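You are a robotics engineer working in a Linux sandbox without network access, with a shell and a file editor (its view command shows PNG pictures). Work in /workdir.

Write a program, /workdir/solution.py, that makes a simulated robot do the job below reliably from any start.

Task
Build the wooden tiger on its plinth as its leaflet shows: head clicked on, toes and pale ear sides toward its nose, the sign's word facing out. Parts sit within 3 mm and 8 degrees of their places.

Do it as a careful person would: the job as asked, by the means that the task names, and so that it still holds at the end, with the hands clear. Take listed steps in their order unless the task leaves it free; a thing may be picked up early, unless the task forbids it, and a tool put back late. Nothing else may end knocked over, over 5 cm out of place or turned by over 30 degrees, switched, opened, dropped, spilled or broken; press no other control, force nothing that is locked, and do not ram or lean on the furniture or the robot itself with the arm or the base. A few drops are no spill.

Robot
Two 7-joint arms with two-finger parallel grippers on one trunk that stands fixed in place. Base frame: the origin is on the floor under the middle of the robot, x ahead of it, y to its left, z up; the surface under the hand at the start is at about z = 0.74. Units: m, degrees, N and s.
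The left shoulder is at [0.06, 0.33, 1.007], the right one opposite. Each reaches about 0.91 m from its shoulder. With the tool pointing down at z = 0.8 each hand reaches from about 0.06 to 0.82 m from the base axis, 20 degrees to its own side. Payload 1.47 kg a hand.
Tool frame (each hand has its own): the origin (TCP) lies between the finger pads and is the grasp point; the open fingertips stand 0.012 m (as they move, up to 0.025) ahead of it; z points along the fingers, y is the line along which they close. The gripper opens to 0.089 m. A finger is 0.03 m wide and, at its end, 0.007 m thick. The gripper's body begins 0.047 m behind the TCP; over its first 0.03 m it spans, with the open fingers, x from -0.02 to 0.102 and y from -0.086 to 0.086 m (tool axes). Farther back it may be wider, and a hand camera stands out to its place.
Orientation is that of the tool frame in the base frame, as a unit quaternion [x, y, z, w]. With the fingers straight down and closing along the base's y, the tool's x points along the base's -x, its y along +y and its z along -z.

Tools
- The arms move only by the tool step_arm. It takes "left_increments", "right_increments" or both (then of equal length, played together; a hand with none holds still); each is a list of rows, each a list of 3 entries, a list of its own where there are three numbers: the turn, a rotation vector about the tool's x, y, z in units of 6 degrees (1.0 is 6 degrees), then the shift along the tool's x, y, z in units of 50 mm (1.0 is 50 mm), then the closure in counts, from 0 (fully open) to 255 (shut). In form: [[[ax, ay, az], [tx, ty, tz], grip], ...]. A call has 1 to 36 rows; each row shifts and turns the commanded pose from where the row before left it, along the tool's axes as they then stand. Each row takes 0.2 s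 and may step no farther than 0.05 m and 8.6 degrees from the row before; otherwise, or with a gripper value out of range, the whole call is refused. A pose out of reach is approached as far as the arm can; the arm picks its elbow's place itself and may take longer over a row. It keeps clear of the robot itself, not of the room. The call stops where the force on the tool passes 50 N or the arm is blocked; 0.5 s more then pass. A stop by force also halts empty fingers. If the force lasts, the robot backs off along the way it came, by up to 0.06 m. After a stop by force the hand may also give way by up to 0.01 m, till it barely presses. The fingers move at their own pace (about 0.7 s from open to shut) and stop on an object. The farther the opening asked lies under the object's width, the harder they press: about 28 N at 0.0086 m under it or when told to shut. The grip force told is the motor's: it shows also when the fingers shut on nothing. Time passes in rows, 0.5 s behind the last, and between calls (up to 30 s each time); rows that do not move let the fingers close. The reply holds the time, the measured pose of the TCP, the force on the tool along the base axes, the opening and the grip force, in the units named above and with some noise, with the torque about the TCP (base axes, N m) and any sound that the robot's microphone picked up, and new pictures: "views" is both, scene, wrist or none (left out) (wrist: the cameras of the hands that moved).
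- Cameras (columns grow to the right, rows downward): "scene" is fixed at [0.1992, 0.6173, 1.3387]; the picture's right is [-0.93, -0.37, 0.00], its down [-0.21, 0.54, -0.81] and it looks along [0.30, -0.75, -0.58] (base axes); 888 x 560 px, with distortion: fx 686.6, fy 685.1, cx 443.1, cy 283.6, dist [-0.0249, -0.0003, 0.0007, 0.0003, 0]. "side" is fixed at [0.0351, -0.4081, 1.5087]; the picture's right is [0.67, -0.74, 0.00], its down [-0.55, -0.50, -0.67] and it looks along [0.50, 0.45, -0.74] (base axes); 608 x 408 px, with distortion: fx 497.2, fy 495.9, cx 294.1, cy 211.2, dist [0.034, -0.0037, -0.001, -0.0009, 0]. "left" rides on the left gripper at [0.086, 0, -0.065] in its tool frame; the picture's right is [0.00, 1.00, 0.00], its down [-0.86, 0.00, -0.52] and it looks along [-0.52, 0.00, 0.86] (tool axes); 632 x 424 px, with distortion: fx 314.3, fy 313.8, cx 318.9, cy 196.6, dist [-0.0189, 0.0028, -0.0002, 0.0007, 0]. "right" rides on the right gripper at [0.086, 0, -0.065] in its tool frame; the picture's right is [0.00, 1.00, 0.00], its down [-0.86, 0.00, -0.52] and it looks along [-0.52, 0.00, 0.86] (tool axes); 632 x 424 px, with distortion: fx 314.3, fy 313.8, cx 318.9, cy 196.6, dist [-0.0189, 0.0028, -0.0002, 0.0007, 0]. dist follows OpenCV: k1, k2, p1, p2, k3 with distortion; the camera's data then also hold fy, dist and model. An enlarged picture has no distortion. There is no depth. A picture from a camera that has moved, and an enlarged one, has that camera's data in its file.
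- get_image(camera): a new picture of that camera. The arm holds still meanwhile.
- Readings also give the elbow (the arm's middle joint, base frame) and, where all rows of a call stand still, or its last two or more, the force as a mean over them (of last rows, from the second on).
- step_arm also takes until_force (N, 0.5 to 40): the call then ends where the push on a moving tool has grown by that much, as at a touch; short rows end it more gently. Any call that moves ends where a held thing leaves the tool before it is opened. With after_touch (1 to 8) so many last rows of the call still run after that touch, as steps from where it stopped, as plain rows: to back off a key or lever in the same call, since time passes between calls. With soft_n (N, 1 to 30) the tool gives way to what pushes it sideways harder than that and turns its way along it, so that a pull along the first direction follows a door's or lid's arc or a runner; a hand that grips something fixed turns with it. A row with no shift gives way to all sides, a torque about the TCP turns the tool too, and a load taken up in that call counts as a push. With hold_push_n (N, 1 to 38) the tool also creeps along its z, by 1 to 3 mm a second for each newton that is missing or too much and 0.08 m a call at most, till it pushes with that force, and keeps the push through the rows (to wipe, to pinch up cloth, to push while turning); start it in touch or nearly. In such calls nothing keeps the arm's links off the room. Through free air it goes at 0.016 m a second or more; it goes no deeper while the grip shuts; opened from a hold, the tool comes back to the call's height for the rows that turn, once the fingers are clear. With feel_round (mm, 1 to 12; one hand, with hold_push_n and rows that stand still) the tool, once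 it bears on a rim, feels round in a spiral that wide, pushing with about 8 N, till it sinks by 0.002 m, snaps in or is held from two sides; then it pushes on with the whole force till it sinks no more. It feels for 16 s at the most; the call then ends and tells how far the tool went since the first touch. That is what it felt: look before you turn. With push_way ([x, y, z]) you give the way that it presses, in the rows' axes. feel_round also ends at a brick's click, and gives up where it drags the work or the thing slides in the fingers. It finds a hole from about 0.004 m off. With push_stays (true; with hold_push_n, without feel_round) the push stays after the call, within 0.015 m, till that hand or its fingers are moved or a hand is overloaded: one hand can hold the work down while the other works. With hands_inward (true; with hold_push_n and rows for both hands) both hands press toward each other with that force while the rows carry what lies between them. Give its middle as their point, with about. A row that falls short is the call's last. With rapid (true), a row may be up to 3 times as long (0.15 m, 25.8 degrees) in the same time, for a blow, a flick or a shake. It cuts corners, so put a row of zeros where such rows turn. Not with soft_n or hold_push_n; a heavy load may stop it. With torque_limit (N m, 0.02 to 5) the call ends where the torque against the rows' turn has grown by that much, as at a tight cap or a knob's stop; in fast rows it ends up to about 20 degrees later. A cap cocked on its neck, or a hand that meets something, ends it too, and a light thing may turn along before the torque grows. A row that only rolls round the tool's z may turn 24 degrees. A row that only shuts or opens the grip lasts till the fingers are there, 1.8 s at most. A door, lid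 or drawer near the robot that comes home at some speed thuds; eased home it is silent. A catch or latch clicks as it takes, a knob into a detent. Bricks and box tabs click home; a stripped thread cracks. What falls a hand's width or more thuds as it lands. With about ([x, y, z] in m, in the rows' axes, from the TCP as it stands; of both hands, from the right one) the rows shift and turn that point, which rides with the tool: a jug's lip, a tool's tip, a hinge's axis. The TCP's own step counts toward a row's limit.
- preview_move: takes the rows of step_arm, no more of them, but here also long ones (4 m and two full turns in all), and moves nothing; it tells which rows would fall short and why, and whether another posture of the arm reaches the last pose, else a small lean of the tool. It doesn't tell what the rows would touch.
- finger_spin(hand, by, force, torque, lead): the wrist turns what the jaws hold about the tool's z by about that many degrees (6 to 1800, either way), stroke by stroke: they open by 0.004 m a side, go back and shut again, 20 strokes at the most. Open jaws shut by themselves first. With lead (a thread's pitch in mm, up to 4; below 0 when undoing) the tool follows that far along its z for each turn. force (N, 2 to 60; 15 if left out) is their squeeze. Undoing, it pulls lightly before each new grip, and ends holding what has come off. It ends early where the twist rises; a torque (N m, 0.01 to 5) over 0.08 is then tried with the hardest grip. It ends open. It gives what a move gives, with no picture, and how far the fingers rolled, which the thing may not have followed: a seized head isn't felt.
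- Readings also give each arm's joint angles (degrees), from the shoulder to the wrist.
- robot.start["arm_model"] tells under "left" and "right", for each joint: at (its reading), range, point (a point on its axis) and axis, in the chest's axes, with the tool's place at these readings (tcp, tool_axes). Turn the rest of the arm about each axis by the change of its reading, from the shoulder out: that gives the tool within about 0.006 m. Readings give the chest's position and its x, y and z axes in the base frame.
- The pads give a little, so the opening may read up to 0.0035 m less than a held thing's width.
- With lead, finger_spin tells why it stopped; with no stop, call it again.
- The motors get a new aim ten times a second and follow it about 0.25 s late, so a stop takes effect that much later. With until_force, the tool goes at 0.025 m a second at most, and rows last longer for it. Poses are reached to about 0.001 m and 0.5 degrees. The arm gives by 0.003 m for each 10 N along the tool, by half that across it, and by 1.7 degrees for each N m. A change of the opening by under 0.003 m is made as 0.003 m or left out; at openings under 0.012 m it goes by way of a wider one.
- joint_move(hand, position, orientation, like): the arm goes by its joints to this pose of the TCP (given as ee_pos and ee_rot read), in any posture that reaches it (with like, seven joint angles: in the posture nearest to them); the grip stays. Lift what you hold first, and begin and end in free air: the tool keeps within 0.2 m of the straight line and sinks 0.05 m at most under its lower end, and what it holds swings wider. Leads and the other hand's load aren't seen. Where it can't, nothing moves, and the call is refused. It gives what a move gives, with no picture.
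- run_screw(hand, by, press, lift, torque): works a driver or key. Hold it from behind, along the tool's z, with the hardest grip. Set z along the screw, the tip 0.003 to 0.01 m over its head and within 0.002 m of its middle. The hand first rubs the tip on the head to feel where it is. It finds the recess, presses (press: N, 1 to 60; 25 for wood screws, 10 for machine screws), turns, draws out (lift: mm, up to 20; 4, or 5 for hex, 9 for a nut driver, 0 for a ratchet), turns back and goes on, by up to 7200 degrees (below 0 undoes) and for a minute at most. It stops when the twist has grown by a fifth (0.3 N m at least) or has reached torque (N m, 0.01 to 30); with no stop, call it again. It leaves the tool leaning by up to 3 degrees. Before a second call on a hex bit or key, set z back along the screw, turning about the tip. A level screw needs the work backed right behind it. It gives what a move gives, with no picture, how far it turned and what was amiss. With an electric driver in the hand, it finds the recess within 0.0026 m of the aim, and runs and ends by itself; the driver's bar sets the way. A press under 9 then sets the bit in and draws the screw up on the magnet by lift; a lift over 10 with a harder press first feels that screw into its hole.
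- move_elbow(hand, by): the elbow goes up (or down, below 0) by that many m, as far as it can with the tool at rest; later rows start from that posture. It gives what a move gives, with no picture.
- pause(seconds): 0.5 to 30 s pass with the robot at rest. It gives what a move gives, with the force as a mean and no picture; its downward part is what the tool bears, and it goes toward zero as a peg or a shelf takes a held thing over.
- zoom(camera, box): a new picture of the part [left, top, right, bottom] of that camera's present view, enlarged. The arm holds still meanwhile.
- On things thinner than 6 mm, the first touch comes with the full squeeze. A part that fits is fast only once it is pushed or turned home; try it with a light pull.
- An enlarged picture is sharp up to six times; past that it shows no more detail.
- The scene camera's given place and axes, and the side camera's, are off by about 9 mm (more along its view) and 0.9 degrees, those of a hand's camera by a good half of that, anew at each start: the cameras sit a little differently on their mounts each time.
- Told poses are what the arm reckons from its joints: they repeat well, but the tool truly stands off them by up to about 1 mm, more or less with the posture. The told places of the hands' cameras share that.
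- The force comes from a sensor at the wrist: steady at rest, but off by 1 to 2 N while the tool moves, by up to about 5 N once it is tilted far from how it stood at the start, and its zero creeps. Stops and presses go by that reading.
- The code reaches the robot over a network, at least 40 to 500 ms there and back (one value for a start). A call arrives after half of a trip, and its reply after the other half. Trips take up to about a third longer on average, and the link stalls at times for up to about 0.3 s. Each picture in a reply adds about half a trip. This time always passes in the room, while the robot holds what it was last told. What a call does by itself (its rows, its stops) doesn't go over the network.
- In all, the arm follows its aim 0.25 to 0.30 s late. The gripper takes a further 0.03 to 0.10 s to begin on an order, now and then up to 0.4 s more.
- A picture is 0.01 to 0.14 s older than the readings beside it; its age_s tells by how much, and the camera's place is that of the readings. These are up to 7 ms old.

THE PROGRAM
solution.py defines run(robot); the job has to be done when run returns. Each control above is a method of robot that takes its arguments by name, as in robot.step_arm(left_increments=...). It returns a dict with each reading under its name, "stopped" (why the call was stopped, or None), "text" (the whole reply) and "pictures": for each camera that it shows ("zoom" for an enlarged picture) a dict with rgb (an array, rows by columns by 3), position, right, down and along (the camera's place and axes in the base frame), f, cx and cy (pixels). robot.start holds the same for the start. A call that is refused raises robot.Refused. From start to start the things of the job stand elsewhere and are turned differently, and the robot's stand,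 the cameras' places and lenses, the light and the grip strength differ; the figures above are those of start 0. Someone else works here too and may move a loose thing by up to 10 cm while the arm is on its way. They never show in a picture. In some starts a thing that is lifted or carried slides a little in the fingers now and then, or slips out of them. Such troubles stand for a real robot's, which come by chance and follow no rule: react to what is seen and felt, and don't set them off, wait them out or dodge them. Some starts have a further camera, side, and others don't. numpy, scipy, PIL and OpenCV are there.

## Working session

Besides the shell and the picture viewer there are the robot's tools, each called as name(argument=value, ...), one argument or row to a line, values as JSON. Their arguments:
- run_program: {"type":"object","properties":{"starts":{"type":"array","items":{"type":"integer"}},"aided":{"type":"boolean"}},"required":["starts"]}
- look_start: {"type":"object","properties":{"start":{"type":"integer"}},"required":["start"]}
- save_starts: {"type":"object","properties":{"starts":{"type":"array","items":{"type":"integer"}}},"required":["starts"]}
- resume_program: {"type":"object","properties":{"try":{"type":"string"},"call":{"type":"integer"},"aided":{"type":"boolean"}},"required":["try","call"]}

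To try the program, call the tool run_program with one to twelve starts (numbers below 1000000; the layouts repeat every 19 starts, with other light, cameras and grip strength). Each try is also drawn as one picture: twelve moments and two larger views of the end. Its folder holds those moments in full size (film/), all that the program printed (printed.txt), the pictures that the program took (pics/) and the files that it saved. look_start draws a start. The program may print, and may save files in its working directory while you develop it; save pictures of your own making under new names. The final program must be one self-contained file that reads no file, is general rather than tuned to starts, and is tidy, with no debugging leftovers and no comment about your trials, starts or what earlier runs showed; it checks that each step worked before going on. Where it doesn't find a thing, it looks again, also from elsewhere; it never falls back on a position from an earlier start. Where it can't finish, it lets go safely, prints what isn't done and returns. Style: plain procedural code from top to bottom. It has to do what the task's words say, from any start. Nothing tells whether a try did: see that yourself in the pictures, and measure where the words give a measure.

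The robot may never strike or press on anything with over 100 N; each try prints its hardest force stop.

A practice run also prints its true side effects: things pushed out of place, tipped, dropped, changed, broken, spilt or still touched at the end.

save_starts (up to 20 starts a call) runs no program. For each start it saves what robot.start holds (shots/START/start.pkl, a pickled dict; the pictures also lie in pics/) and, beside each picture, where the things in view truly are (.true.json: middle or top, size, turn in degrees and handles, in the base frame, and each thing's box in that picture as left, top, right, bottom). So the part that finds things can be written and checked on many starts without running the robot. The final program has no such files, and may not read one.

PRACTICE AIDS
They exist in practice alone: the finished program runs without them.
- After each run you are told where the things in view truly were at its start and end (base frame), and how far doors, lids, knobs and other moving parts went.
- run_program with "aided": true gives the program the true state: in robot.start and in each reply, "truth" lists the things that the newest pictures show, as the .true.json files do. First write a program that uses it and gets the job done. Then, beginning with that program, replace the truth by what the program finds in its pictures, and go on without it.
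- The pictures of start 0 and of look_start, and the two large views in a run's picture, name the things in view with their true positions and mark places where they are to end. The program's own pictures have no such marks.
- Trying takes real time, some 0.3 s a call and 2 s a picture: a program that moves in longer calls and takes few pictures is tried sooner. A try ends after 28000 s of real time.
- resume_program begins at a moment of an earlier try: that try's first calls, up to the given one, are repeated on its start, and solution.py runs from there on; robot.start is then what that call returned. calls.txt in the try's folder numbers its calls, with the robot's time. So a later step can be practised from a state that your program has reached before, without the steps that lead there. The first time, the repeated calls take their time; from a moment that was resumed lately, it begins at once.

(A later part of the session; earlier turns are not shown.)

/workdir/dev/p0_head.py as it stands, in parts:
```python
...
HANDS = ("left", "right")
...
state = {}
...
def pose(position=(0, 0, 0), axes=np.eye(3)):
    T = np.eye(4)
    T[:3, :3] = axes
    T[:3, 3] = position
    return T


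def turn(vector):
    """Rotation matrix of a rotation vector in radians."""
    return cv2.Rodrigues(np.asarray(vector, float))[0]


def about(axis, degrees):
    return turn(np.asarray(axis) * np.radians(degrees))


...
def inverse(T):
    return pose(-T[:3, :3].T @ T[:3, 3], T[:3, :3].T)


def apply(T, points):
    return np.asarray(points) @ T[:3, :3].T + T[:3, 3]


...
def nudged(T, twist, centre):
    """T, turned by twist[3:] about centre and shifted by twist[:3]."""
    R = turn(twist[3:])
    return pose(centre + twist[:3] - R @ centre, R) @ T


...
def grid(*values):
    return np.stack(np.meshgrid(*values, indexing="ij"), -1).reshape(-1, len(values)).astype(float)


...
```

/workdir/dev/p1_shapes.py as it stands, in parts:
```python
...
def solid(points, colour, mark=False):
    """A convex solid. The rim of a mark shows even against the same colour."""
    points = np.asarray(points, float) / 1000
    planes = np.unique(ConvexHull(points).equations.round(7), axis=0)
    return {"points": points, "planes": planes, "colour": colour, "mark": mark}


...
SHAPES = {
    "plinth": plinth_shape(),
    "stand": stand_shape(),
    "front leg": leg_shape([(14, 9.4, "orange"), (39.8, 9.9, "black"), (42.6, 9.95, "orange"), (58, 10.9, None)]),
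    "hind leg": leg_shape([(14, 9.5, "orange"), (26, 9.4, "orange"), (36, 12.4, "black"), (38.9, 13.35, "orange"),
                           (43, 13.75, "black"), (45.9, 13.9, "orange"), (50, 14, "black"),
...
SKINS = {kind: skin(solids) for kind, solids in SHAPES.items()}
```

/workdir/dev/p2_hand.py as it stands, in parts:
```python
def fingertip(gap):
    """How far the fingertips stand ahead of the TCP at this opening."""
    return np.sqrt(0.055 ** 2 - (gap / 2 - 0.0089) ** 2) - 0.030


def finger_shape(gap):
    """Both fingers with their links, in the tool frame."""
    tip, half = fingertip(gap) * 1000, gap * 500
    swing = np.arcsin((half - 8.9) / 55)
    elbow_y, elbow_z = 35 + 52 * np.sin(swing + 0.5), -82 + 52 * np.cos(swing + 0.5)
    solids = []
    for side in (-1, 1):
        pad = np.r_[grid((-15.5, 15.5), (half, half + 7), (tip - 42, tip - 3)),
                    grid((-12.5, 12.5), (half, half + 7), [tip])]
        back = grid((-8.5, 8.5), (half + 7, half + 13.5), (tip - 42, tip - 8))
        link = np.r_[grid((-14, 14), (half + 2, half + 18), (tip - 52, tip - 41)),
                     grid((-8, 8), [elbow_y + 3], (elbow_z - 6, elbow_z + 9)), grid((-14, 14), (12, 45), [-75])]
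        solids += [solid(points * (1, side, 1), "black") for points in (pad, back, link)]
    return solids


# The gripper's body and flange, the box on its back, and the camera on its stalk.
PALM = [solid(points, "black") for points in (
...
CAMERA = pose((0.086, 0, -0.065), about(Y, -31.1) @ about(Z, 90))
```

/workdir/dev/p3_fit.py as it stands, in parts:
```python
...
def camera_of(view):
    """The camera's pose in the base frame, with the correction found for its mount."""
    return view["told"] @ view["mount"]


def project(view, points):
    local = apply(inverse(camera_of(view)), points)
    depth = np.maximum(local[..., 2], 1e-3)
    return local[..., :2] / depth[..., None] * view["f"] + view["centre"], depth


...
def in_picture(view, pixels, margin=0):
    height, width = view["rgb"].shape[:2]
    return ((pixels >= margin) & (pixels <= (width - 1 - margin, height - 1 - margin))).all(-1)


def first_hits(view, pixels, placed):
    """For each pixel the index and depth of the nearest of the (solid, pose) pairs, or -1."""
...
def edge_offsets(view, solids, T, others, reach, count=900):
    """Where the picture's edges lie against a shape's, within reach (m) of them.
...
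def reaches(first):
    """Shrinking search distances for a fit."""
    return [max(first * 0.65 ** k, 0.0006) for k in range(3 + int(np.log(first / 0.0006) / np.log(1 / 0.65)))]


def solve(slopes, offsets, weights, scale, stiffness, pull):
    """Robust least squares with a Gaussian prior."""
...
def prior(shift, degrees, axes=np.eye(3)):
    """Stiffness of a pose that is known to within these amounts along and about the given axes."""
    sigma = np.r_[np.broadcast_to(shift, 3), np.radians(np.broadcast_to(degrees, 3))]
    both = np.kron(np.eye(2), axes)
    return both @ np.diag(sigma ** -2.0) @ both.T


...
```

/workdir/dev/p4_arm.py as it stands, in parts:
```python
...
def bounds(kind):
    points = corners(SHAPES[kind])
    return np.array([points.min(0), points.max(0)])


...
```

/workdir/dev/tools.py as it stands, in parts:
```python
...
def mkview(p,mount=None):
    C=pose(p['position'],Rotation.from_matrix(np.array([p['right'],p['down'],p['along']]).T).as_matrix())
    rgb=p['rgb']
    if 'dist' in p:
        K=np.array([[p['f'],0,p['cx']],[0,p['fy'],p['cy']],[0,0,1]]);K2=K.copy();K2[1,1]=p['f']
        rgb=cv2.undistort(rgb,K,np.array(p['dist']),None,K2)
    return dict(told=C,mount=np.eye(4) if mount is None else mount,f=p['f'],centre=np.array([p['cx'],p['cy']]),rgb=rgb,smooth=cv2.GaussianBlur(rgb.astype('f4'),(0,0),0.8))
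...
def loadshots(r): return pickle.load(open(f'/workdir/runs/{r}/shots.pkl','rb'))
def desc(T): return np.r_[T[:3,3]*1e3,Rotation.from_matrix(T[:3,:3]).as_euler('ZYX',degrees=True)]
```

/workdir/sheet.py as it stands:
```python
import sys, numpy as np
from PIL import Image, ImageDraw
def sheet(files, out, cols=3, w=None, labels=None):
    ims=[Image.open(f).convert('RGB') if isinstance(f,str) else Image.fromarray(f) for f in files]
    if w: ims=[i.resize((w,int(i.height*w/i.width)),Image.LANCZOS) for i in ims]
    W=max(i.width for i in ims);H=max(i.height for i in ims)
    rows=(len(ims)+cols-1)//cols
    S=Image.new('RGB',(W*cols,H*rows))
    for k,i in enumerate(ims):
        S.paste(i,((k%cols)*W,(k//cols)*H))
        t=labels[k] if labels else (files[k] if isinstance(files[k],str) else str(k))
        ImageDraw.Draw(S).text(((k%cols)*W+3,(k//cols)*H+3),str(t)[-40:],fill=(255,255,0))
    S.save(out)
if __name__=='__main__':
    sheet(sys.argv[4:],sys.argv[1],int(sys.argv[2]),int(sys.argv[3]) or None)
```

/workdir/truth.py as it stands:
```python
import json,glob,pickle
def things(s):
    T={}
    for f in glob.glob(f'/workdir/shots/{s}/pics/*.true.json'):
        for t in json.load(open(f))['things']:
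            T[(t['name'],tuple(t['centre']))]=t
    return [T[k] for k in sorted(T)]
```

View /tmp/b.png

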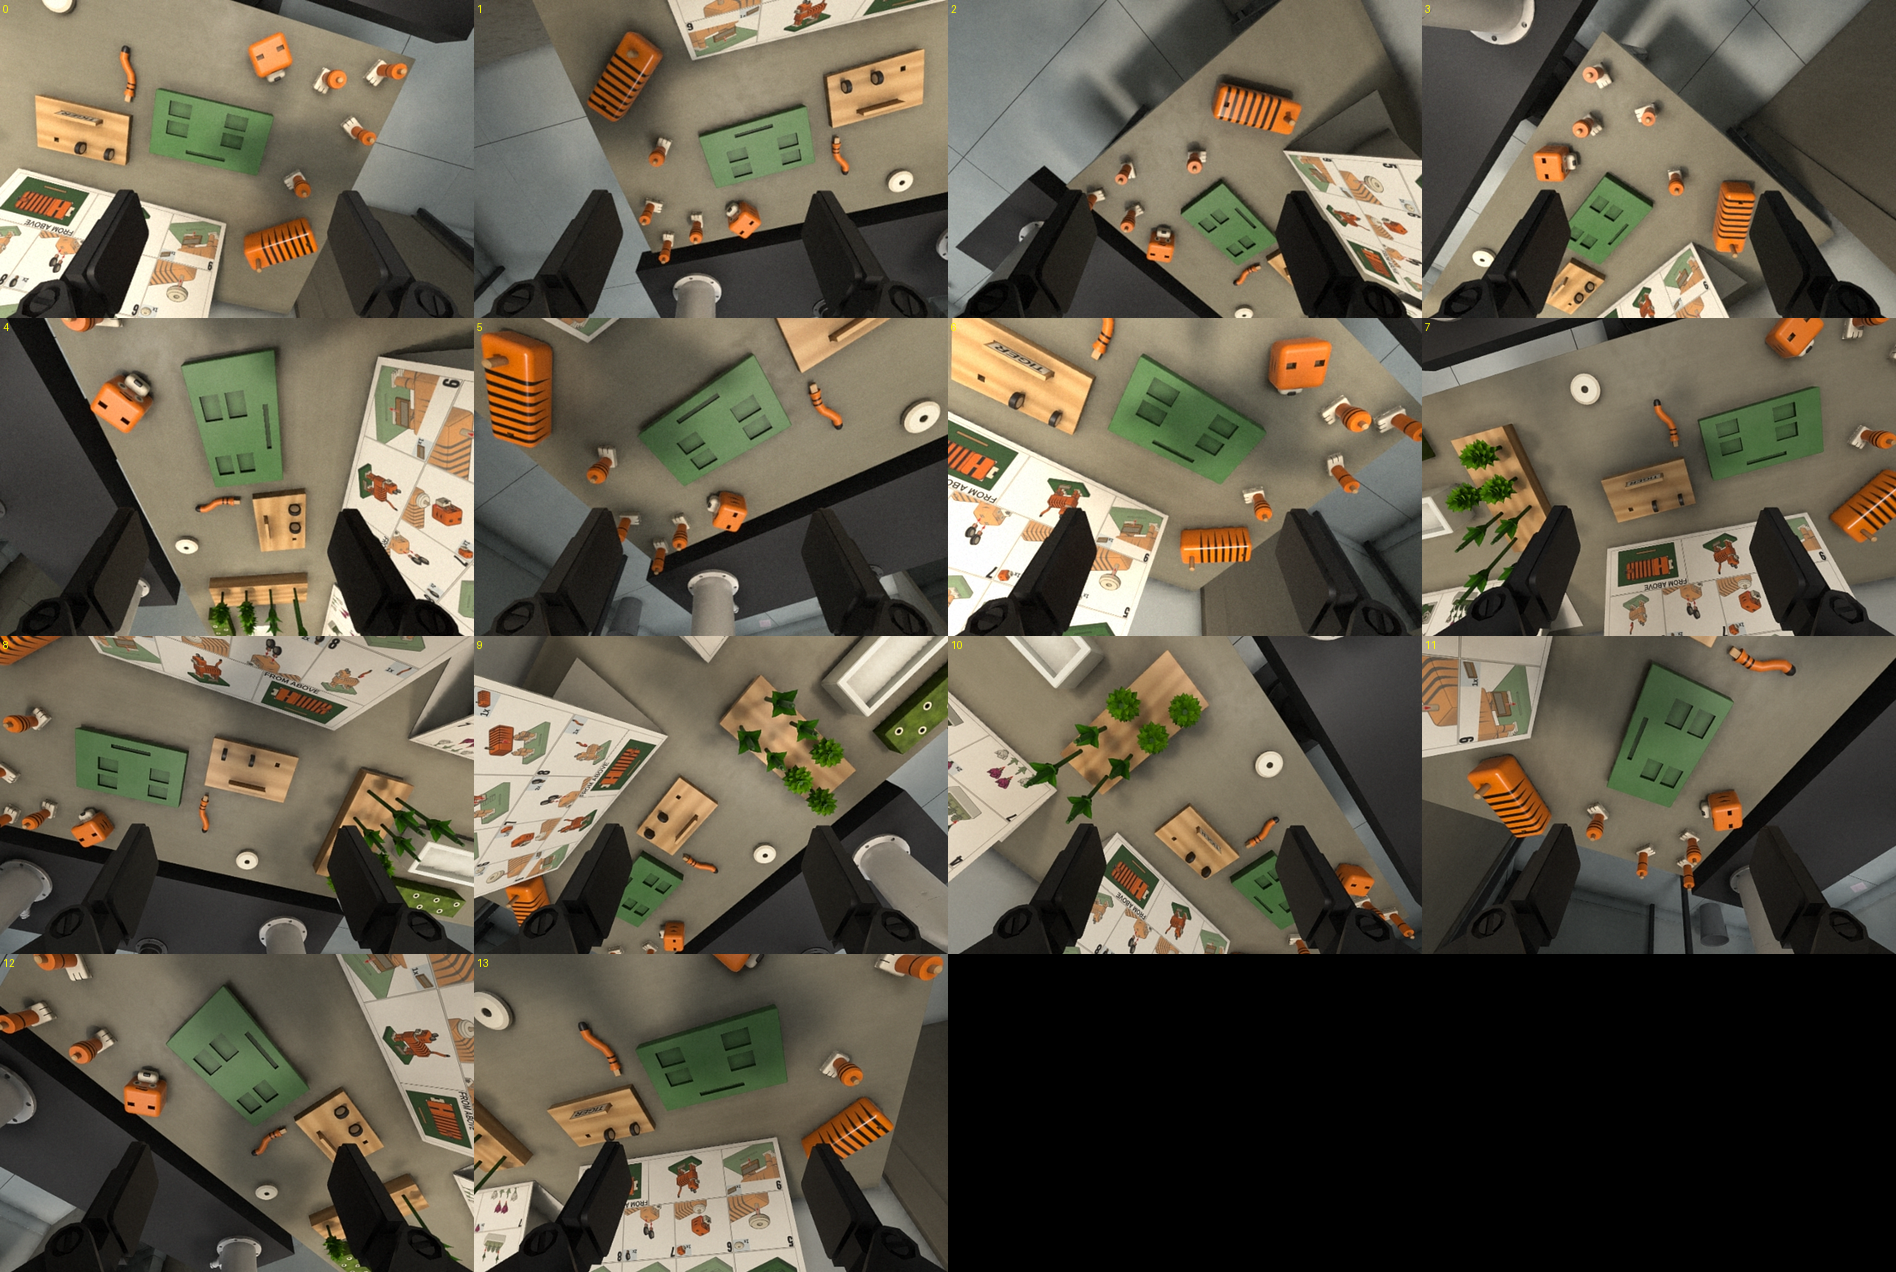

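View /tmp/a.png

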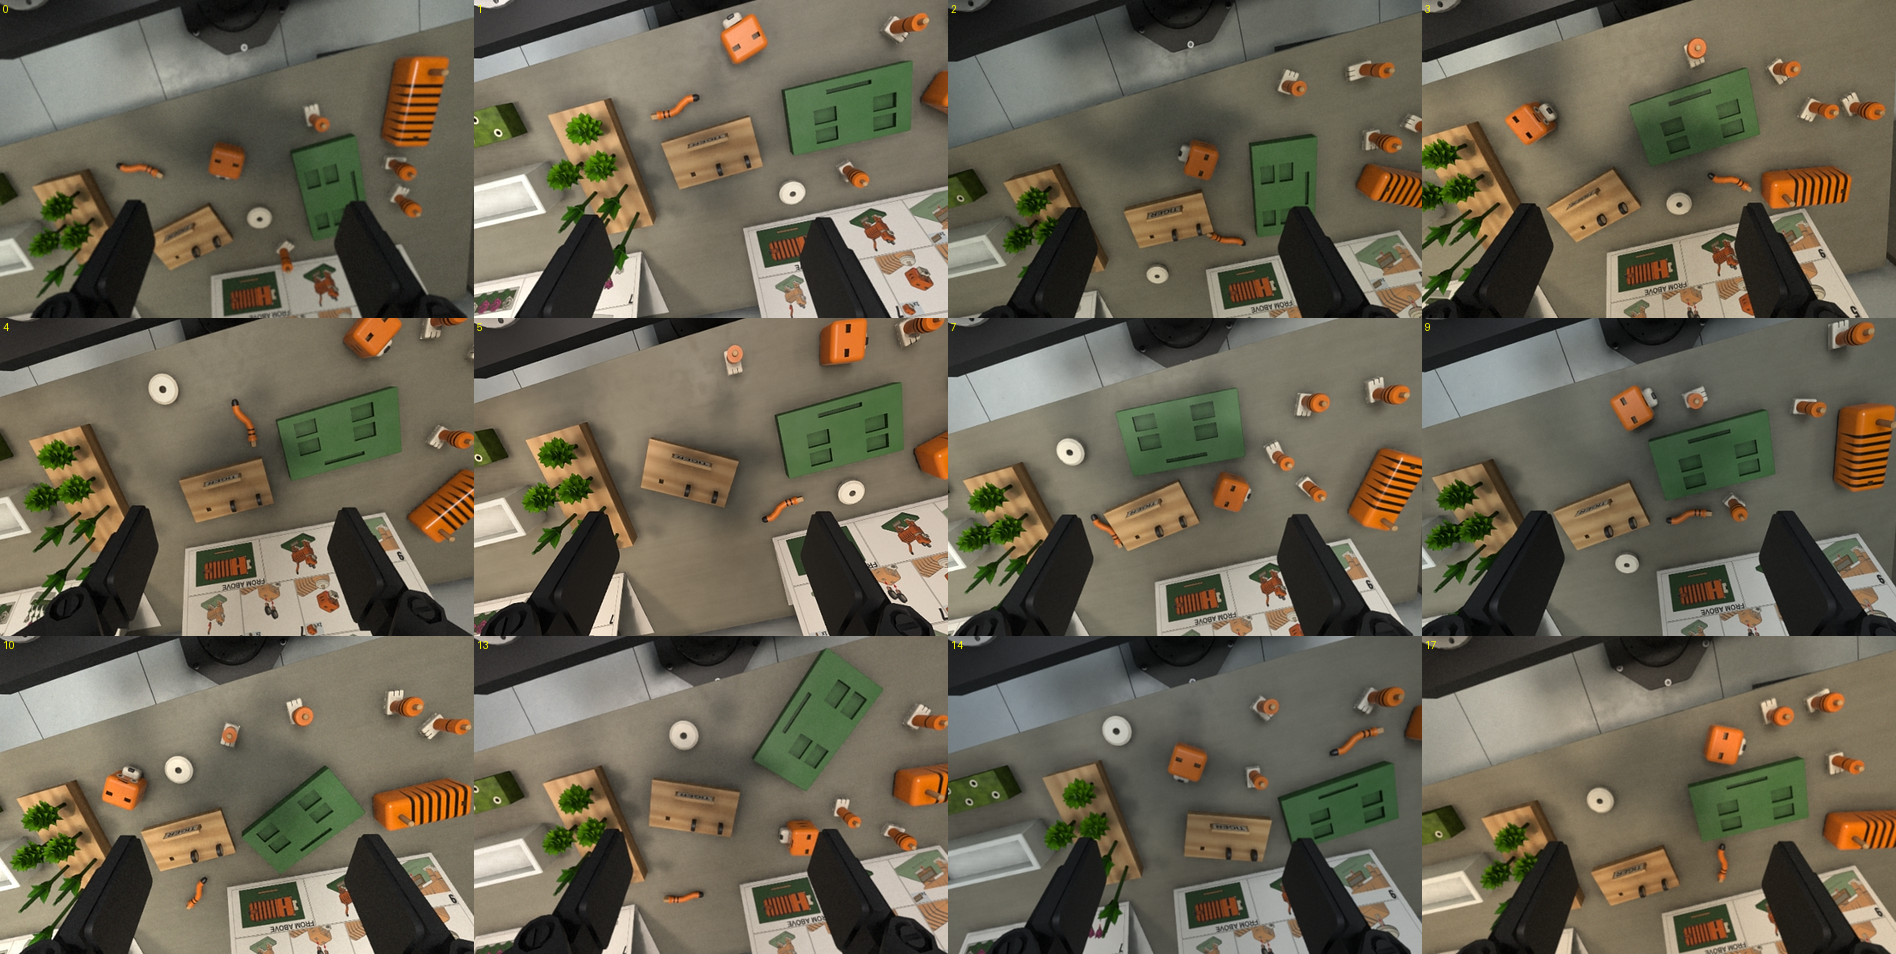

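```bash
cd /workdir/dev; cat > p5_look.py <<'E'


# ---------------------------------------------------------------- looking

def make_view(hand, picture):
    """A picture without distortion, with the camera and the tool that took it."""
    rgb, centre = picture["rgb"], np.array([picture["cx"], picture["cy"]])
    if "dist" in picture:
        lens = np.array([[picture["f"], 0, centre[0]], [0, picture["fy"], centre[1]], [0, 0, 1]])
        square = np.array([[picture["f"], 0, centre[0]], [0, picture["f"], centre[1]], [0, 0, 1]])
        maps = cv2.initUndistortRectifyMap(lens, np.array(picture["dist"]), None, square, rgb.shape[1::-1], cv2.CV_32FC1)
        rgb = cv2.remap(rgb, *maps, cv2.INTER_LINEAR, borderMode=cv2.BORDER_REPLICATE)
    axes = Rotation.from_matrix(np.transpose([picture["right"], picture["down"], picture["along"]])).as_matrix()
    told = pose(picture["position"], axes)
    frame = told @ inverse(CAMERA)
    return {"hand": hand, "told": told, "tool": frame, "mount": state["mount"][hand], "f": picture["f"],
            "centre": centre, "rgb": rgb, "smooth": cv2.GaussianBlur(rgb.astype(np.float32), (0, 0), 0.8),
            "fingers": [(body, frame) for body in finger_shape(state["opening"][hand])]}


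def covering(view, placed, grow=0):
    """Mask of the pixels that (solid, pose) pairs cover."""
    mask = np.zeros(view["rgb"].shape[:2], np.uint8)
    for body, T in placed:
        pixels, depth = project(view, apply(T, body["points"]))
        if (depth > 0.005).any():
            cv2.fillConvexPoly(mask, cv2.convexHull(np.clip(pixels[depth > 0.005], -9999, 9999).round().astype(np.int32)), 1)
    return cv2.dilate(mask, np.ones((2 * grow + 1, 2 * grow + 1), np.uint8)) > 0


def placed_solids(parts):
    return [(body, part["pose"]) for part in parts if part["pose"] is not None for body in SHAPES[part["kind"]]]


def middle_of(kind, T):
    return apply(T, bounds(kind).mean(0))


def neighbours(kind, T, without=None):
    """The known solids that are near enough to hide a part or to show behind it."""
    middle, size = middle_of(kind, T), np.linalg.norm(np.ptp(bounds(kind), axis=0)) / 2
    near = [part for part in state["parts"] if part is not without and part["pose"] is not None
            and np.abs(apply(inverse(part["pose"]), middle) - np.clip(apply(inverse(part["pose"]), middle), *bounds(part["kind"]))).max() < size + 0.05]
    return placed_solids(near)


def shown(view, kind, T):
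    """The share of a part that lies in a picture and clear of the fingers."""
    pixels, depth = project(view, apply(T, SKINS[kind][::25]))
    seen = in_picture(view, pixels, 3) & (depth > 0.02)
    seen[seen] = first_hits(view, pixels[seen], view["fingers"])[1] > depth[seen]
    return seen.mean()


def calibrate(views, parts, reach):
    """Adjust the cameras' mounts, the parts' places and the table's height till all pictures agree."""
    sigma = np.r_[([0.005, 0.005, 0.01] + [0.015] * 3) * 2, 0.002, [0.02, 0.02, 0.2] * len(parts)]
    moved = np.zeros(len(sigma))
    pairs = [(view, k) for view in views for k, part in enumerate(parts) if shown(view, part["kind"], part["pose"]) > 0.6]
    for window in reaches(reach):
        slopes, offsets, weights = [], [], []
        for view, k in pairs:
            kind, T, camera = parts[k]["kind"], parts[k]["pose"], camera_of(view)
            hidden = view["fingers"] + neighbours(kind, T, parts[k])
            places, ways, offset, weight = edge_offsets(view, SHAPES[kind], T, hidden, window, 400)
            slope, first = np.zeros((len(places), len(sigma))), 6 * HANDS.index(view["hand"])
            slope[:, first:first + 3] = -ways @ camera[:3, :3]
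            slope[:, first + 3:first + 6] = -np.cross(places - camera[:3, 3], ways) @ camera[:3, :3]
            slope[:, 12] = ways[:, 2]
            slope[:, 13 + 3 * k:16 + 3 * k] = np.c_[ways[:, :2], np.cross(places - T[:3, 3], ways)[:, 2]]
            slopes.append(slope)
            offsets.append(offset)
            weights.append(weight * 0.1)
        step = solve(*map(np.concatenate, (slopes, offsets, weights)), max(window / 2, 0.0006), np.diag(sigma ** -2), -moved)
        moved += step
        for hand, twist in zip(HANDS, step[:12].reshape(2, 6)):
            state["mount"][hand][:] = state["mount"][hand] @ pose(twist[:3], turn(twist[3:]))
        state["table"] += step[12]
        for part, (x, y, yaw) in zip(parts, step[13:].reshape(-1, 3)):
            part["pose"] = nudged(part["pose"], np.array([x, y, step[12], 0, 0, yaw]), part["pose"][:3, 3])
E
cat > env.py <<'E'
import pickle,sys,os,time
for f in MODS: exec(open(f'/workdir/dev/{f}.py').read())
exec(open('/workdir/dev/tools.py').read())
NAMES={'tiger plinth':'plinth','front leg':'front leg','hind leg':'hind leg','tiger body':'body','neck ruff':'ruff','tiger head':'head','tiger ear':'ear','tiger tail':'tail','name sign':'sign','parts stand':'stand'}
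def tpose(t):
    k=NAMES[t['name']];R=about(Z,t['yaw']);b=bounds(k).mean(0);c=np.array(t['centre'])
    return pose(np.r_[(c-R@b)[:2],t['foot_top_z'][0]],R)
def fresh(st):
    state.clear()
    state.update(readings=dict(st),offset={h:np.eye(4) for h in HANDS},counts={h:0 for h in HANDS},opening={h:.0889 for h in HANDS},mount={h:np.eye(4) for h in HANDS},
      load={h:None for h in HANDS},table=.74,parts=[],clutter=np.zeros((0,3)),chest=pose(st['chest position'],np.array(st['chest axes']).T),
      arm={h:{k:np.array(v,float) for k,v in st['arm_model'][h].items()} for h in HANDS})
def survey_data(s):
    d=loadshots('006_start%d'%s);fresh(d['start'])
    V=[dict(make_view(x['hand'],x['pic']),tag=x['tag']) for x in d['shots']]
    T={}
    for t in d['start']['truth']+sum([x['truth'] for x in d['shots']],[]):
        if t['name'] in NAMES: T[(t['name'],tuple(np.round(t['centre'],2)))]=t
    return V,list(T.values())
STARTS=[0,1,2,3,4,5,7,9,10,13,14,17]
E
cd ..; cat > /tmp/t.py <<'E'
MODS=('p0_head','p1_shapes','p2_hand','p3_fit','p4_arm','p5_look')
exec(open('/workdir/dev/env.py').read())
res={}
for s in STARTS:
    V,T=survey_data(s)
    P=[dict(kind=NAMES[t['name']],pose=tpose(t)) for t in T if t['name']!='tiger tail'];P0=[p['pose'].copy() for p in P]
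    state['parts']=P
    t=time.time();calibrate([v for v in V if v['tag']=='survey'],[p for p in P if p['kind']=='plinth'],.015);t1=time.time()-t
    a=[desc(state['mount'][h]) for h in HANDS]
    t=time.time();calibrate([v for v in V if v['tag']=='survey'],P,.004);t2=time.time()-t
    b=[desc(state['mount'][h]) for h in HANDS];zb=state['table']
    calibrate(V,P,.0015)
    c=[desc(state['mount'][h]) for h in HANDS]
    E=np.array([desc(p['pose'])[:4]-desc(q)[:4] for p,q in zip(P,P0)])
    print(s,round(t1,1),round(t2,1),round(zb*1e3,1),round(state['table']*1e3,1),'err mean',E.mean(0)[:3],'max',np.abs(E).max(0)[:3])
    for k in range(2): print('   ',c[k],'plinth only',(a[k]-c[k])[:3],'survey',(b[k]-c[k])[:3])
    res[s]=dict(mount={h:state['mount'][h].copy() for h in HANDS},parts=P,table=state['table'])
pickle.dump(res,open('/workdir/keep/surv.pkl','wb'))
E
python3 /tmp/t.py
```

```text
0 0.4 1.8 739.8 742.5 err mean [ 0.09 -0.12  2.56] max [0.75 0.84 2.56]
    [-0.53  7.66 -6.02 -0.93 -0.23 -0.06] plinth only [-0.74 -1.82  1.13] survey [-1.33 -1.11  2.4 ]
    [-2.84  0.37 -3.85 -0.49  0.1   0.01] plinth only [ 4.47 -3.28  5.24] survey [ 0.83 -0.98  2.94]
1 0.3 1.6 740.2 740.8 err mean [0.46 0.1  0.35] max [1.33 1.4  0.79]
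    [-4.11 -0.16 -6.36 -0.11  0.35  0.4 ] plinth only [-0.31 -2.24  1.53] survey [-0.34 -0.94  0.45]
    [ 2.89 -5.89  1.42 -0.95  0.09  0.05] plinth only [-0.58 -0.39 -0.17] survey [-0.76 -0.3   0.48]
2 0.3 1.6 739.9 740.6 err mean [-0.75  0.27  0.43] max [1.33 0.9  0.62]
    [  3.41   3.89 -11.58   0.34   0.26   0.3 ] plinth only [-2.82 -2.03  1.2 ] survey [-0.64 -0.06  0.42]
    [ 1.1  -4.13 -0.3   0.39 -0.11 -0.61] plinth only [-0.09 -0.58  0.48] survey [ 0.47 -0.2   0.75]
3 0.3 1.7 740.0 739.9 err mean [ 0.31 -0.81 -0.33] max [1.31 1.49 0.36]
    [ 2.66 -2.85  2.27 -0.39  0.11 -0.79] plinth only [-0.37  0.28 -0.83] survey [ 0.26  0.18 -0.34]
    [ 9.1  -1.39 -0.9   0.02  0.07  0.13] plinth only [-0.53 -1.46  0.91] survey [-0.21  0.2  -0.05]
4 0.4 1.8 739.1 741.2 err mean [-0.03 -0.77  1.28] max [0.81 1.54 1.28]
    [ 1.42  3.25 -1.08 -0.15 -0.17 -0.72] plinth only [ 1.88 -2.65  3.08] survey [ 0.22 -1.09  3.16]
    [-2.41  2.73 -8.   -0.45  0.06 -0.78] plinth only [ 0.24 -1.68  1.34] survey [ 0.31 -0.88  2.46]
5 0.4 1.5 739.4 739.7 err mean [ 0.37  0.63 -0.29] max [0.92 1.6  0.29]
    [-2.09 -0.42 -9.51  0.61 -0.25  0.52] plinth only [ 2.27 -1.48  1.34] survey [ 1.15 -0.58  1.96]
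    [ 1.65  2.97  1.2   0.03 -0.02  0.41] plinth only [ 1.16 -0.84  0.47] survey [ 0.42 -0.73  1.02]
7 0.3 1.8 740.2 741.5 err mean [0.13 0.01 1.7 ] max [0.84 0.84 1.71]
    [ 0.87  4.65 -2.38 -0.18 -0.02 -0.43] plinth only [-0.94 -0.97  2.09] survey [-0.86 -0.08  1.5 ]
    [ 2.65  2.02  0.95  0.05 -0.41 -0.09] plinth only [-0.88 -1.42  1.22] survey [-1.08 -1.24  1.32]
9 0.4 1.6 739.7 741.4 err mean [-0.44  0.71  1.55] max [1.56 2.16 1.57]
    [ 0.18  1.4  -4.61 -0.79  0.25  0.04] plinth only [-0.46  0.47  1.71] survey [-1.09  0.4   1.51]
    [ 0.2   5.59  5.73 -0.1   0.25 -0.11] plinth only [-0.36 -2.05  1.45] survey [-0.56 -0.36  0.45]
10 0.3 1.6 741.5 742.7 err mean [0.68 0.9  2.02] max [1.26 4.23 2.73]
    [-0.39  1.56  3.62  0.11 -0.13  0.37] plinth only [-3.51 -0.87  6.21] survey [-1.21 -0.93  4.23]
    [-1.46  1.85  9.69  0.31 -0.48 -0.11] plinth only [-0.5   0.31 -1.96] survey [ 0.19 -0.32  0.67]
13 0.3 1.4 740.3 740.6 err mean [-0.54  0.21  0.32] max [1.46 1.36 0.57]
    [-5.12 -3.09  7.75  0.09 -0.69  0.1 ] plinth only [-0.42 -1.27  0.03] survey [-0.    0.13  0.08]
    [-2.25  2.96 -5.93 -0.04 -0.16 -0.01] plinth only [ 0.7  -0.3   0.46] survey [-0.12  0.11  0.39]
14 0.3 1.4 740.0 740.7 err mean [ 1.35 -0.86  0.82] max [2.46 1.77 0.84]
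    [-4.4   0.64 -5.34 -0.09  0.11  0.28] plinth only [ 2.21  0.39 -0.5 ] survey [-0.06 -0.21  1.34]
    [-3.08  0.19 -3.72 -0.16 -0.04  0.1 ] plinth only [ 2.9  -1.51  1.26] survey [ 1.29 -1.36  1.48]
17 0.3 1.6 739.7 739.3 err mean [-0.3  -0.22 -0.72] max [1.36 1.73 0.73]
    [ 0.7   3.53  1.33  0.02 -0.18  0.14] plinth only [ 0.22 -1.03  0.37] survey [ 0.81  0.68 -0.53]
    [-1.3  -1.57  0.16  0.43 -0.9   0.17] plinth only [ 0.69 -0.12 -0.76] survey [ 0.6   0.16 -0.64]
```

```bash
cd /workdir; sed -i 's/\* 2, 0.002, \[0.02/* 2, state.get("zs", 0.002), [0.02/' dev/p5_look.py; cat > /tmp/t.py <<'E'
MODS=('p0_head','p1_shapes','p2_hand','p3_fit','p4_arm','p5_look')
exec(open('/workdir/dev/env.py').read())
res={};out=[]
for s in STARTS:
    V,T=survey_data(s);state['zs']=1e-5
    P=[dict(kind=NAMES[t['name']],pose=tpose(t)) for t in T if t['name']!='tiger tail'];P0=[p['pose'].copy() for p in P]
    state['parts']=P
    calibrate([v for v in V if v['tag']=='survey'],[p for p in P if p['kind']=='plinth'],.015)
    calibrate(V,P,.004)
    res[s]=dict(mount={h:state['mount'][h].copy() for h in HANDS},parts=P,table=state['table'])
    for h in HANDS:
        v=[v for v in V if v['hand']==h][0];k=5
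        rgb=np.median([v['rgb'] for v in V if v['hand']==h],0)
        im=cv2.resize((255*(rgb/255.)**.5).astype('u1'),None,fx=k,fy=k,interpolation=cv2.INTER_CUBIC)
        for b,F in [v['fingers'][i] for i in (0,1,3,4)]:
            px=(project(v,apply(F,b['points']))[0]+.5)*k-.5
            cv2.polylines(im,[cv2.convexHull(px.astype('i4'))],True,(255,0,0))
        if s in(0,4,10): out.append(np.c_[im[235*k:400*k,70*k:230*k].transpose(2,0,1),im[235*k:400*k,410*k:570*k].transpose(2,0,1)].transpose(1,2,0).copy())
pickle.dump(res,open('/workdir/keep/surv.pkl','wb'))
sheet(out,'/tmp/a.png',2,900)
E
python3 /tmp/t.py
```

```text
(no output)
```

View /tmp/a.png

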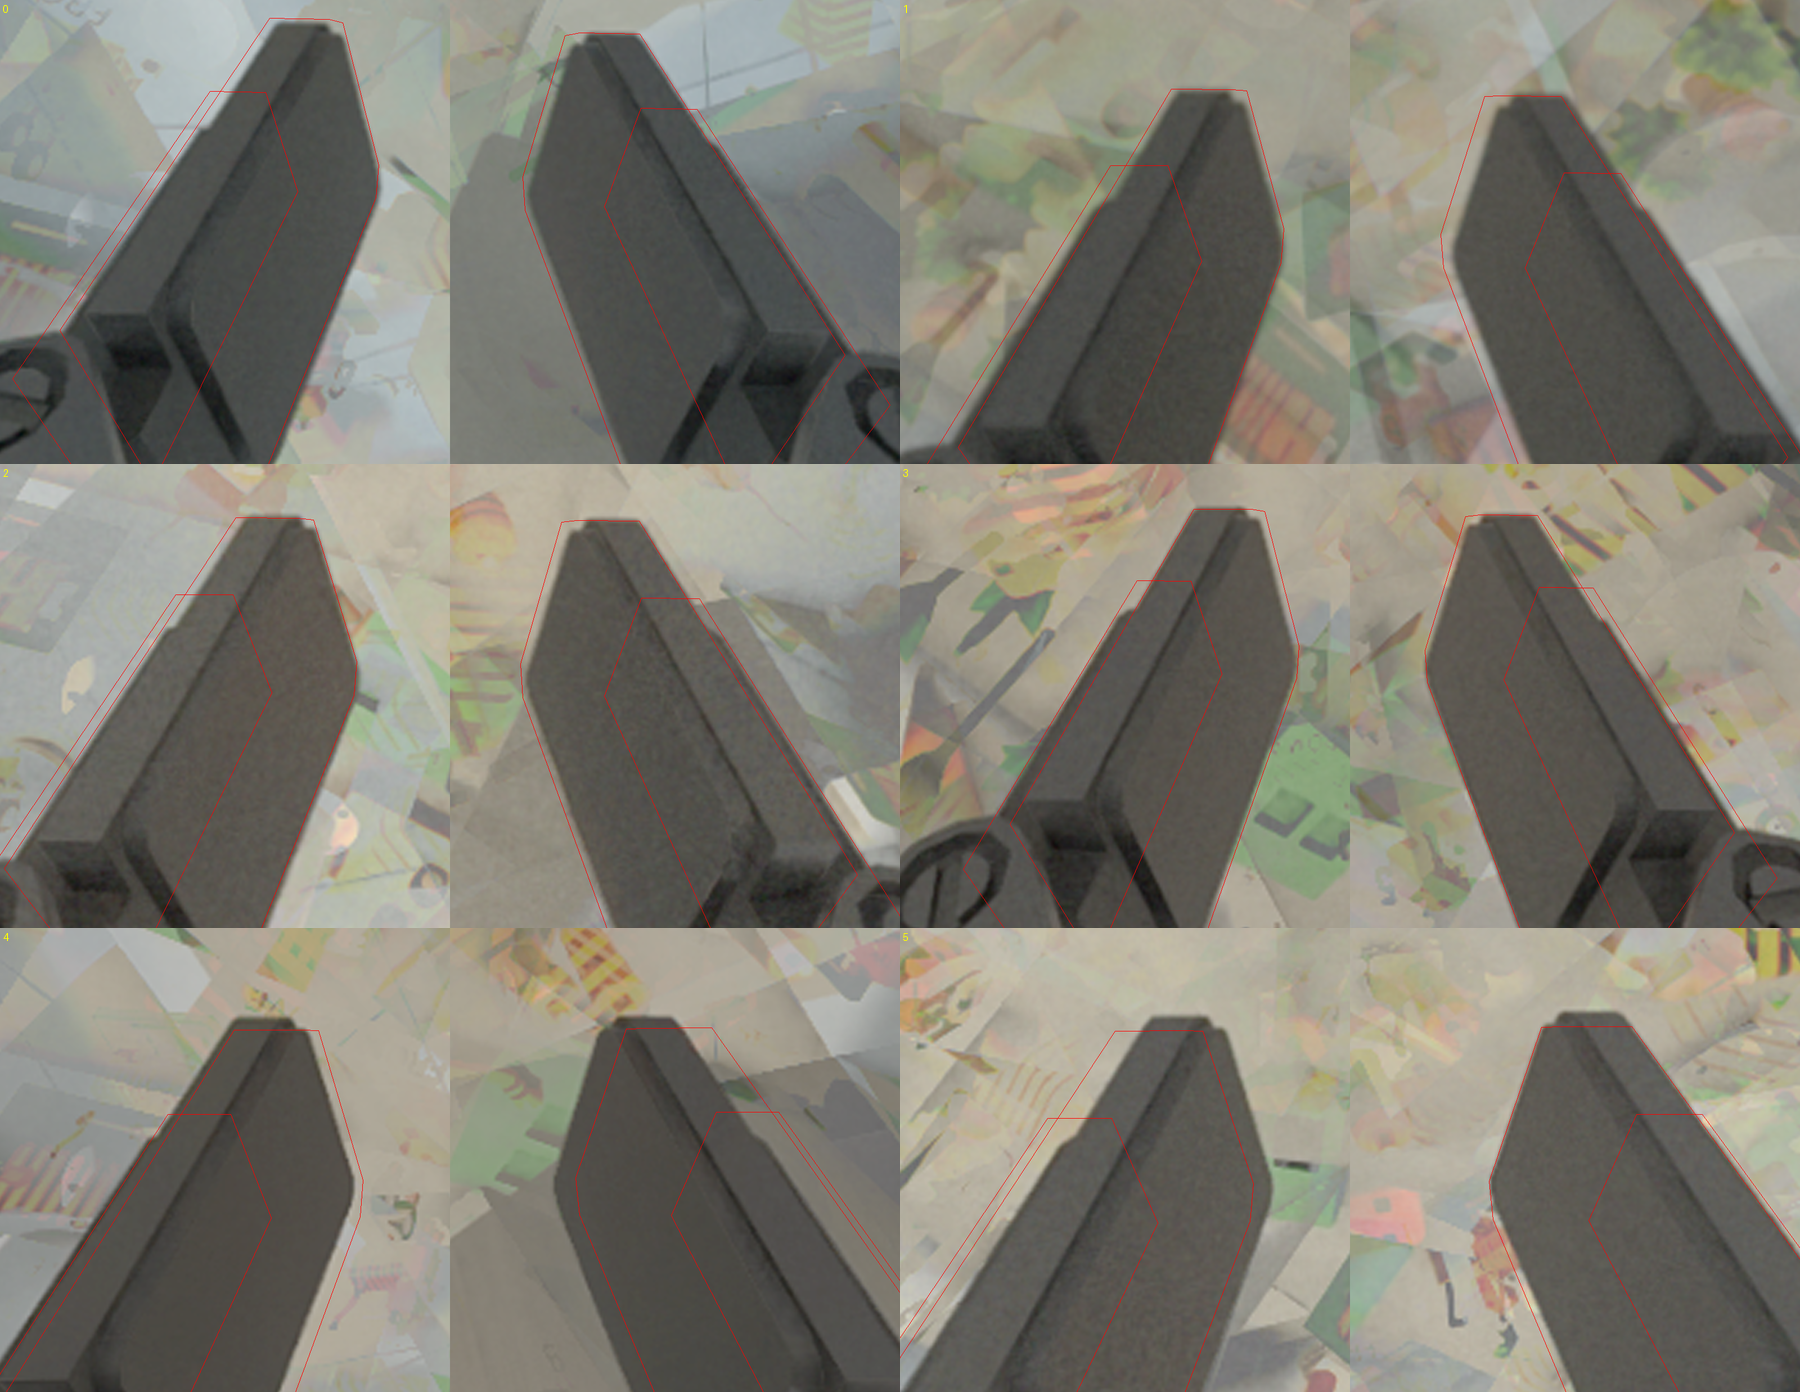

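```bash
cd /workdir; cat > /tmp/t.py <<'E'
MODS=('p0_head','p1_shapes','p2_hand','p3_fit','p4_arm','p5_look')
exec(open('/workdir/dev/env.py').read())
res=pickle.load(open('/workdir/keep/surv.pkl','rb'))
def pads(gap,w=15.5,th=7,w2=15,t2=.8,t1=0,inn=0):
    tip,half=fingertip(gap)*1000,gap*500;S=[]
    def plate(w,y0,y1,t):
        a=np.radians([0,30,60,90]);r=3
        xz=np.r_[[[w,t-38]],np.c_[w-r+r*np.cos(a),t-r+r*np.sin(a)]];xz=np.r_[xz,xz*(-1,1)]
        return np.array([[x,y,z] for x,z in xz for y in(y0,y1)])
    for s in(-1,1):
        S+=[solid(plate(w,half+2,half+th,tip-t1)*(1,s,1),'black'),solid(plate(w2,half+inn,half+2,tip-t2)*(1,s,1),'black')]
    return S
data=[]
for s in STARTS:
    V,T=survey_data(s)
    for h in HANDS:
        state['mount'][h][:]=res[s]['mount'][h]
        v=dict([v for v in V if v['hand']==h][0]);v['smooth']=np.max([v['smooth'] for v in V if v['hand']==h],0);v['mount']=v['mount'].copy();data.append(v)
pickle.dump(data,open('/tmp/fing.pkl','wb'))
def report(**k):
    S=pads(.0889,**k);R=[];sh=[]
    for v in data:
        F=v['tool']
        others=[]
        T,q=fit(S,[(v,F,others)],np.eye(4),prior(.003,.001),.003);sh.append(T[:3,3]*1e3)
        pl,ways,off,w=edge_offsets(v,S,F@T,others,.001)
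        L=apply(inverse(F@T),pl)*1e3;y=np.abs(L[:,1])-44.45;z=L[:,2]-fingertip(.0889)*1e3;x=L[:,0]
        cl=[(y>6)&(z<-3)&(z>-14),(y>2.5)&(y<6)&(z>-3),(y<1)&(z>-1.5)&(np.abs(x)<11),(y<1)&(x<-14)&(z<-4)&(z>-30)]
        R.append([np.median(off[c&(w>.5)])*1e3 if (c&(w>.5)).any() else np.nan for c in cl]+[q])
    print(k,np.nanmean(R,0),np.nanstd(R,0),'shift',np.mean(sh,0),np.median(sh,0),np.std(sh,0))
    return np.array(sh)
print(report().T)
report(w=15,w2=14.5)
report(w=15,w2=15,t1=0,t2=1,th=6.5)
E
python3 /tmp/t.py
```

```text
{} [-0.06  0.03  0.02 -0.02  0.75] [0.07 0.14 0.06 0.03 0.07] shift [ 0.01  0.35 -0.71] [ 0.12  0.5  -0.66] [0.74 0.71 1.42]
[[-0.63  0.44  0.68  0.57 -0.37  0.27 -0.02  0.67 -0.39 -0.2  -0.24 -0.05  0.1   0.21  1.58  0.49 -1.41 -1.51  0.17  0.13 -0.44 -1.37  1.14  0.52]
 [ 0.51  0.74 -0.64  0.79  0.96  0.64  0.94  0.4   0.48 -0.25  0.87 -0.27  0.18  0.5   1.13  0.8  -2.07  1.36  0.58  0.76 -0.58  0.19  0.02  0.31]
 [-0.62 -1.31 -0.89 -2.07 -0.15 -1.16 -0.47 -2.18 -0.15 -0.55 -0.97 -0.16  0.17 -0.41 -3.16 -2.25  2.33  2.74 -0.7  -2.45  1.04 -1.11  0.31 -2.98]]
{'w': 15, 'w2': 14.5} [ 0.09  0.15 -0.04  0.3   0.71] [0.08 0.15 0.07 0.1  0.06] shift [ 0.25  0.34 -0.64] [ 0.41  0.44 -0.53] [0.72 0.69 1.43]
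{'w': 15, 'w2': 15, 't1': 0, 't2': 1, 'th': 6.5} [ 0.31 -0.17  0.    0.22  0.65] [0.2  0.25 0.04 0.16 0.08] shift [ 0.56  0.33 -0.52] [ 0.32  0.43 -0.43] [0.82 0.68 1.45]
```

```bash
cd /workdir/dev; python3 - <<'E'
s=open('p2_hand.py').read()
i=s.index('def finger_shape');j=s.index('# The gripper')
s=s[:i]+'''def pad_shape(gap):
    """The two fingers' plates and their rubber faces, in the tool frame."""
    solids = []
    for width, inner, outer, short in ((15.5, 2, 7, 0), (15, 0, 2, 0.8)):
        tip, angles = fingertip(gap) * 1000 - short, np.radians([0, 30, 60, 90])
        rim = np.r_[[[width, tip - 40]], np.c_[width - 3 + 3 * np.cos(angles), tip - 3 + 3 * np.sin(angles)]]
        points = np.array([(x * side, gap * 500 + y, z) for x, z in rim for side in (-1, 1) for y in (inner, outer)])
        solids += [solid(points * (1, side, 1), "black") for side in (-1, 1)]
    return solids


def finger_shape(gap):
    """Both fingers with their links, in the tool frame."""
    tip, half = fingertip(gap) * 1000, gap * 500
    swing = np.arcsin((half - 8.9) / 55)
    elbow_y, elbow_z = 35 + 52 * np.sin(swing + 0.5), -82 + 52 * np.cos(swing + 0.5)
    pad = np.r_[grid((-15.5, 15.5), (half, half + 7), (tip - 42, tip - 2)), grid((-13.5, 13.5), (half, half + 7), [tip])]
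    back = grid((-8.5, 8.5), (half + 7, half + 13.5), (tip - 42, tip - 8))
    link = np.r_[grid((-14, 14), (half + 2, half + 18), (tip - 52, tip - 41)),
                 grid((-8, 8), [elbow_y + 3], (elbow_z - 6, elbow_z + 9)), grid((-14, 14), (12, 45), [-75])]
    return [solid(points * (1, side, 1), "black") for points in (pad, back, link) for side in (-1, 1)]


'''+s[j:]
open('p2_hand.py','w').write(s)
s=open('p5_look.py').read()
i=s.index('def calibrate')
s=s[:i]+'''def calibrate(views, parts, reach):
    """Adjust the cameras' mounts, the parts' places and the table's height till all pictures agree.

    The open fingers, which show in each picture, fix where the cameras sit on the hands.
    """
    sigma = np.r_[([0.005, 0.005, 0.01] + [0.015] * 3) * 2, 0.005, [0.02, 0.02, 0.2] * len(parts)]
    moved, pads = np.zeros(len(sigma)), pad_shape(OPEN)
    pairs = [(view, k) for view in views for k, part in enumerate(parts) if shown(view, part["kind"], part["pose"]) > 0.6]
    for window in reaches(reach):
        slopes, offsets, weights = [], [], []
        for view, k in pairs + [(view, None) for view in views]:
            if k is None:
                places, ways, offset, weight = edge_offsets(view, pads, view["tool"], view["fingers"][2:], window / 2, 400)
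            else:
                kind, T = parts[k]["kind"], parts[k]["pose"]
                hidden = view["fingers"] + neighbours(kind, T, parts[k])
                places, ways, offset, weight = edge_offsets(view, SHAPES[kind], T, hidden, window, 400)
            slope, first, camera = np.zeros((len(places), len(sigma))), 6 * HANDS.index(view["hand"]), camera_of(view)
            slope[:, first:first + 3] = -ways @ camera[:3, :3]
            slope[:, first + 3:first + 6] = -np.cross(places - camera[:3, 3], ways) @ camera[:3, :3]
            if k is not None:
                slope[:, 12] = ways[:, 2]
                slope[:, 13 + 3 * k:16 + 3 * k] = np.c_[ways[:, :2], np.cross(places - T[:3, 3], ways)[:, 2]]
            slopes.append(slope)
            offsets.append(offset)
            weights.append(weight * (state.get("fw", 1) if k is None else 0.1))
        step = solve(*map(np.concatenate, (slopes, offsets, weights)), max(window / 2, 0.0006), np.diag(sigma ** -2), -moved)
        moved += step
        for hand, twist in zip(HANDS, step[:12].reshape(2, 6)):
            state["mount"][hand][:] = state["mount"][hand] @ pose(twist[:3], turn(twist[3:]))
        state["table"] += step[12]
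        for part, (x, y, yaw) in zip(parts, step[13:].reshape(-1, 3)):
            part["pose"] = nudged(part["pose"], np.array([x, y, step[12], 0, 0, yaw]), part["pose"][:3, 3])
'''
open('p5_look.py','w').write(s)
s=open('p2_hand.py').read()
s+='OPEN = 0.0889\n'
open('p2_hand.py','w').write(s)
E
cd ..; cat > /tmp/t.py <<'E'
MODS=('p0_head','p1_shapes','p2_hand','p3_fit','p4_arm','p5_look')
exec(open('/workdir/dev/env.py').read())
res={}
for s in STARTS:
    V,T=survey_data(s)
    P=[dict(kind=NAMES[t['name']],pose=tpose(t)) for t in T if t['name']!='tiger tail'];P0=[p['pose'].copy() for p in P]
    state['parts']=P
    t=time.time();calibrate([v for v in V if v['tag']=='survey'],[p for p in P if p['kind']=='plinth'],.02);t1=time.time()-t
    a=[desc(state['mount'][h]) for h in HANDS];za=state['table']
    t=time.time();calibrate([v for v in V if v['tag']=='survey'],P,.004);t2=time.time()-t
    b=[desc(state['mount'][h]) for h in HANDS];zb=state['table']
    calibrate(V,P,.0015)
    c=[desc(state['mount'][h]) for h in HANDS]
    E=np.array([desc(p['pose'])[:4]-desc(q)[:4] for p,q in zip(P,P0)])
    print(s,round(za*1e3,1),round(zb*1e3,1),round(state['table']*1e3,1),'err mean',E.mean(0)[:2],'max',np.abs(E).max(0)[:2],'plinth only',np.abs(np.array(a)-c).max(0),'survey',np.abs(np.array(b)-c).max(0))
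    res[s]=dict(mount={h:state['mount'][h].copy() for h in HANDS},parts=P,table=state['table'])
pickle.dump(res,open('/workdir/keep/surv.pkl','wb'))
E
python3 /tmp/t.py
```

```text
0 740.0 739.6 739.6 err mean [ 0.11 -0.27] max [0.69 1.23] plinth only [0.09 0.08 0.01 0.08 0.06 0.05] survey [0.01 0.01 0.06 0.04 0.02 0.03]
1 738.0 736.4 736.6 err mean [0.55 0.03] max [1.21 1.55] plinth only [0.06 0.02 0.04 0.15 0.04 0.04] survey [0.08 0.07 0.05 0.06 0.03 0.03]
2 740.6 740.0 739.9 err mean [-0.77  0.15] max [1.38 0.71] plinth only [0.1  0.16 0.12 0.08 0.01 0.08] survey [0.05 0.05 0.08 0.02 0.02 0.03]
3 739.2 737.3 737.6 err mean [ 0.3  -0.92] max [1.13 1.35] plinth only [0.05 0.15 0.19 0.08 0.03 0.08] survey [0.   0.01 0.08 0.06 0.03 0.01]
4 740.3 740.5 740.1 err mean [-0.06 -0.79] max [0.86 1.49] plinth only [0.05 0.06 0.01 0.   0.02 0.02] survey [0.01 0.05 0.05 0.01 0.   0.04]
5 740.8 741.5 740.2 err mean [0.3  0.62] max [0.85 1.45] plinth only [0.17 0.05 0.03 0.08 0.05 0.03] survey [0.12 0.22 0.11 0.07 0.02 0.12]
7 740.4 740.3 740.3 err mean [ 0.15 -0.04] max [0.79 0.86] plinth only [0.1  0.03 0.04 0.07 0.01 0.02] survey [0.03 0.03 0.06 0.04 0.01 0.03]
9 736.5 733.4 734.2 err mean [-0.5   0.85] max [1.72 2.44] plinth only [0.23 0.15 0.12 0.12 0.14 0.07] survey [0.07 0.03 0.06 0.01 0.03 0.01]
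10 744.3 747.0 746.2 err mean [0.5  1.38] max [1.31 3.38] plinth only [0.05 0.19 0.11 0.03 0.01 0.11] survey [0.04 0.09 0.08 0.03 0.03 0.07]
13 738.0 736.7 736.8 err mean [-0.75  0.23] max [1.61 1.83] plinth only [0.18 0.1  0.08 0.08 0.05 0.05] survey [0.05 0.01 0.07 0.05 0.01 0.01]
14 740.2 741.3 740.6 err mean [ 1.41 -1.07] max [2.46 1.69] plinth only [0.14 0.13 0.09 0.1  0.04 0.08] survey [0.06 0.1  0.02 0.02 0.03 0.05]
17 737.4 735.8 736.6 err mean [-0.37 -0.12] max [1.55 1.35] plinth only [0.13 0.26 0.1  0.15 0.05 0.15] survey [0.04 0.09 0.03 0.08 0.02 0.04]
```

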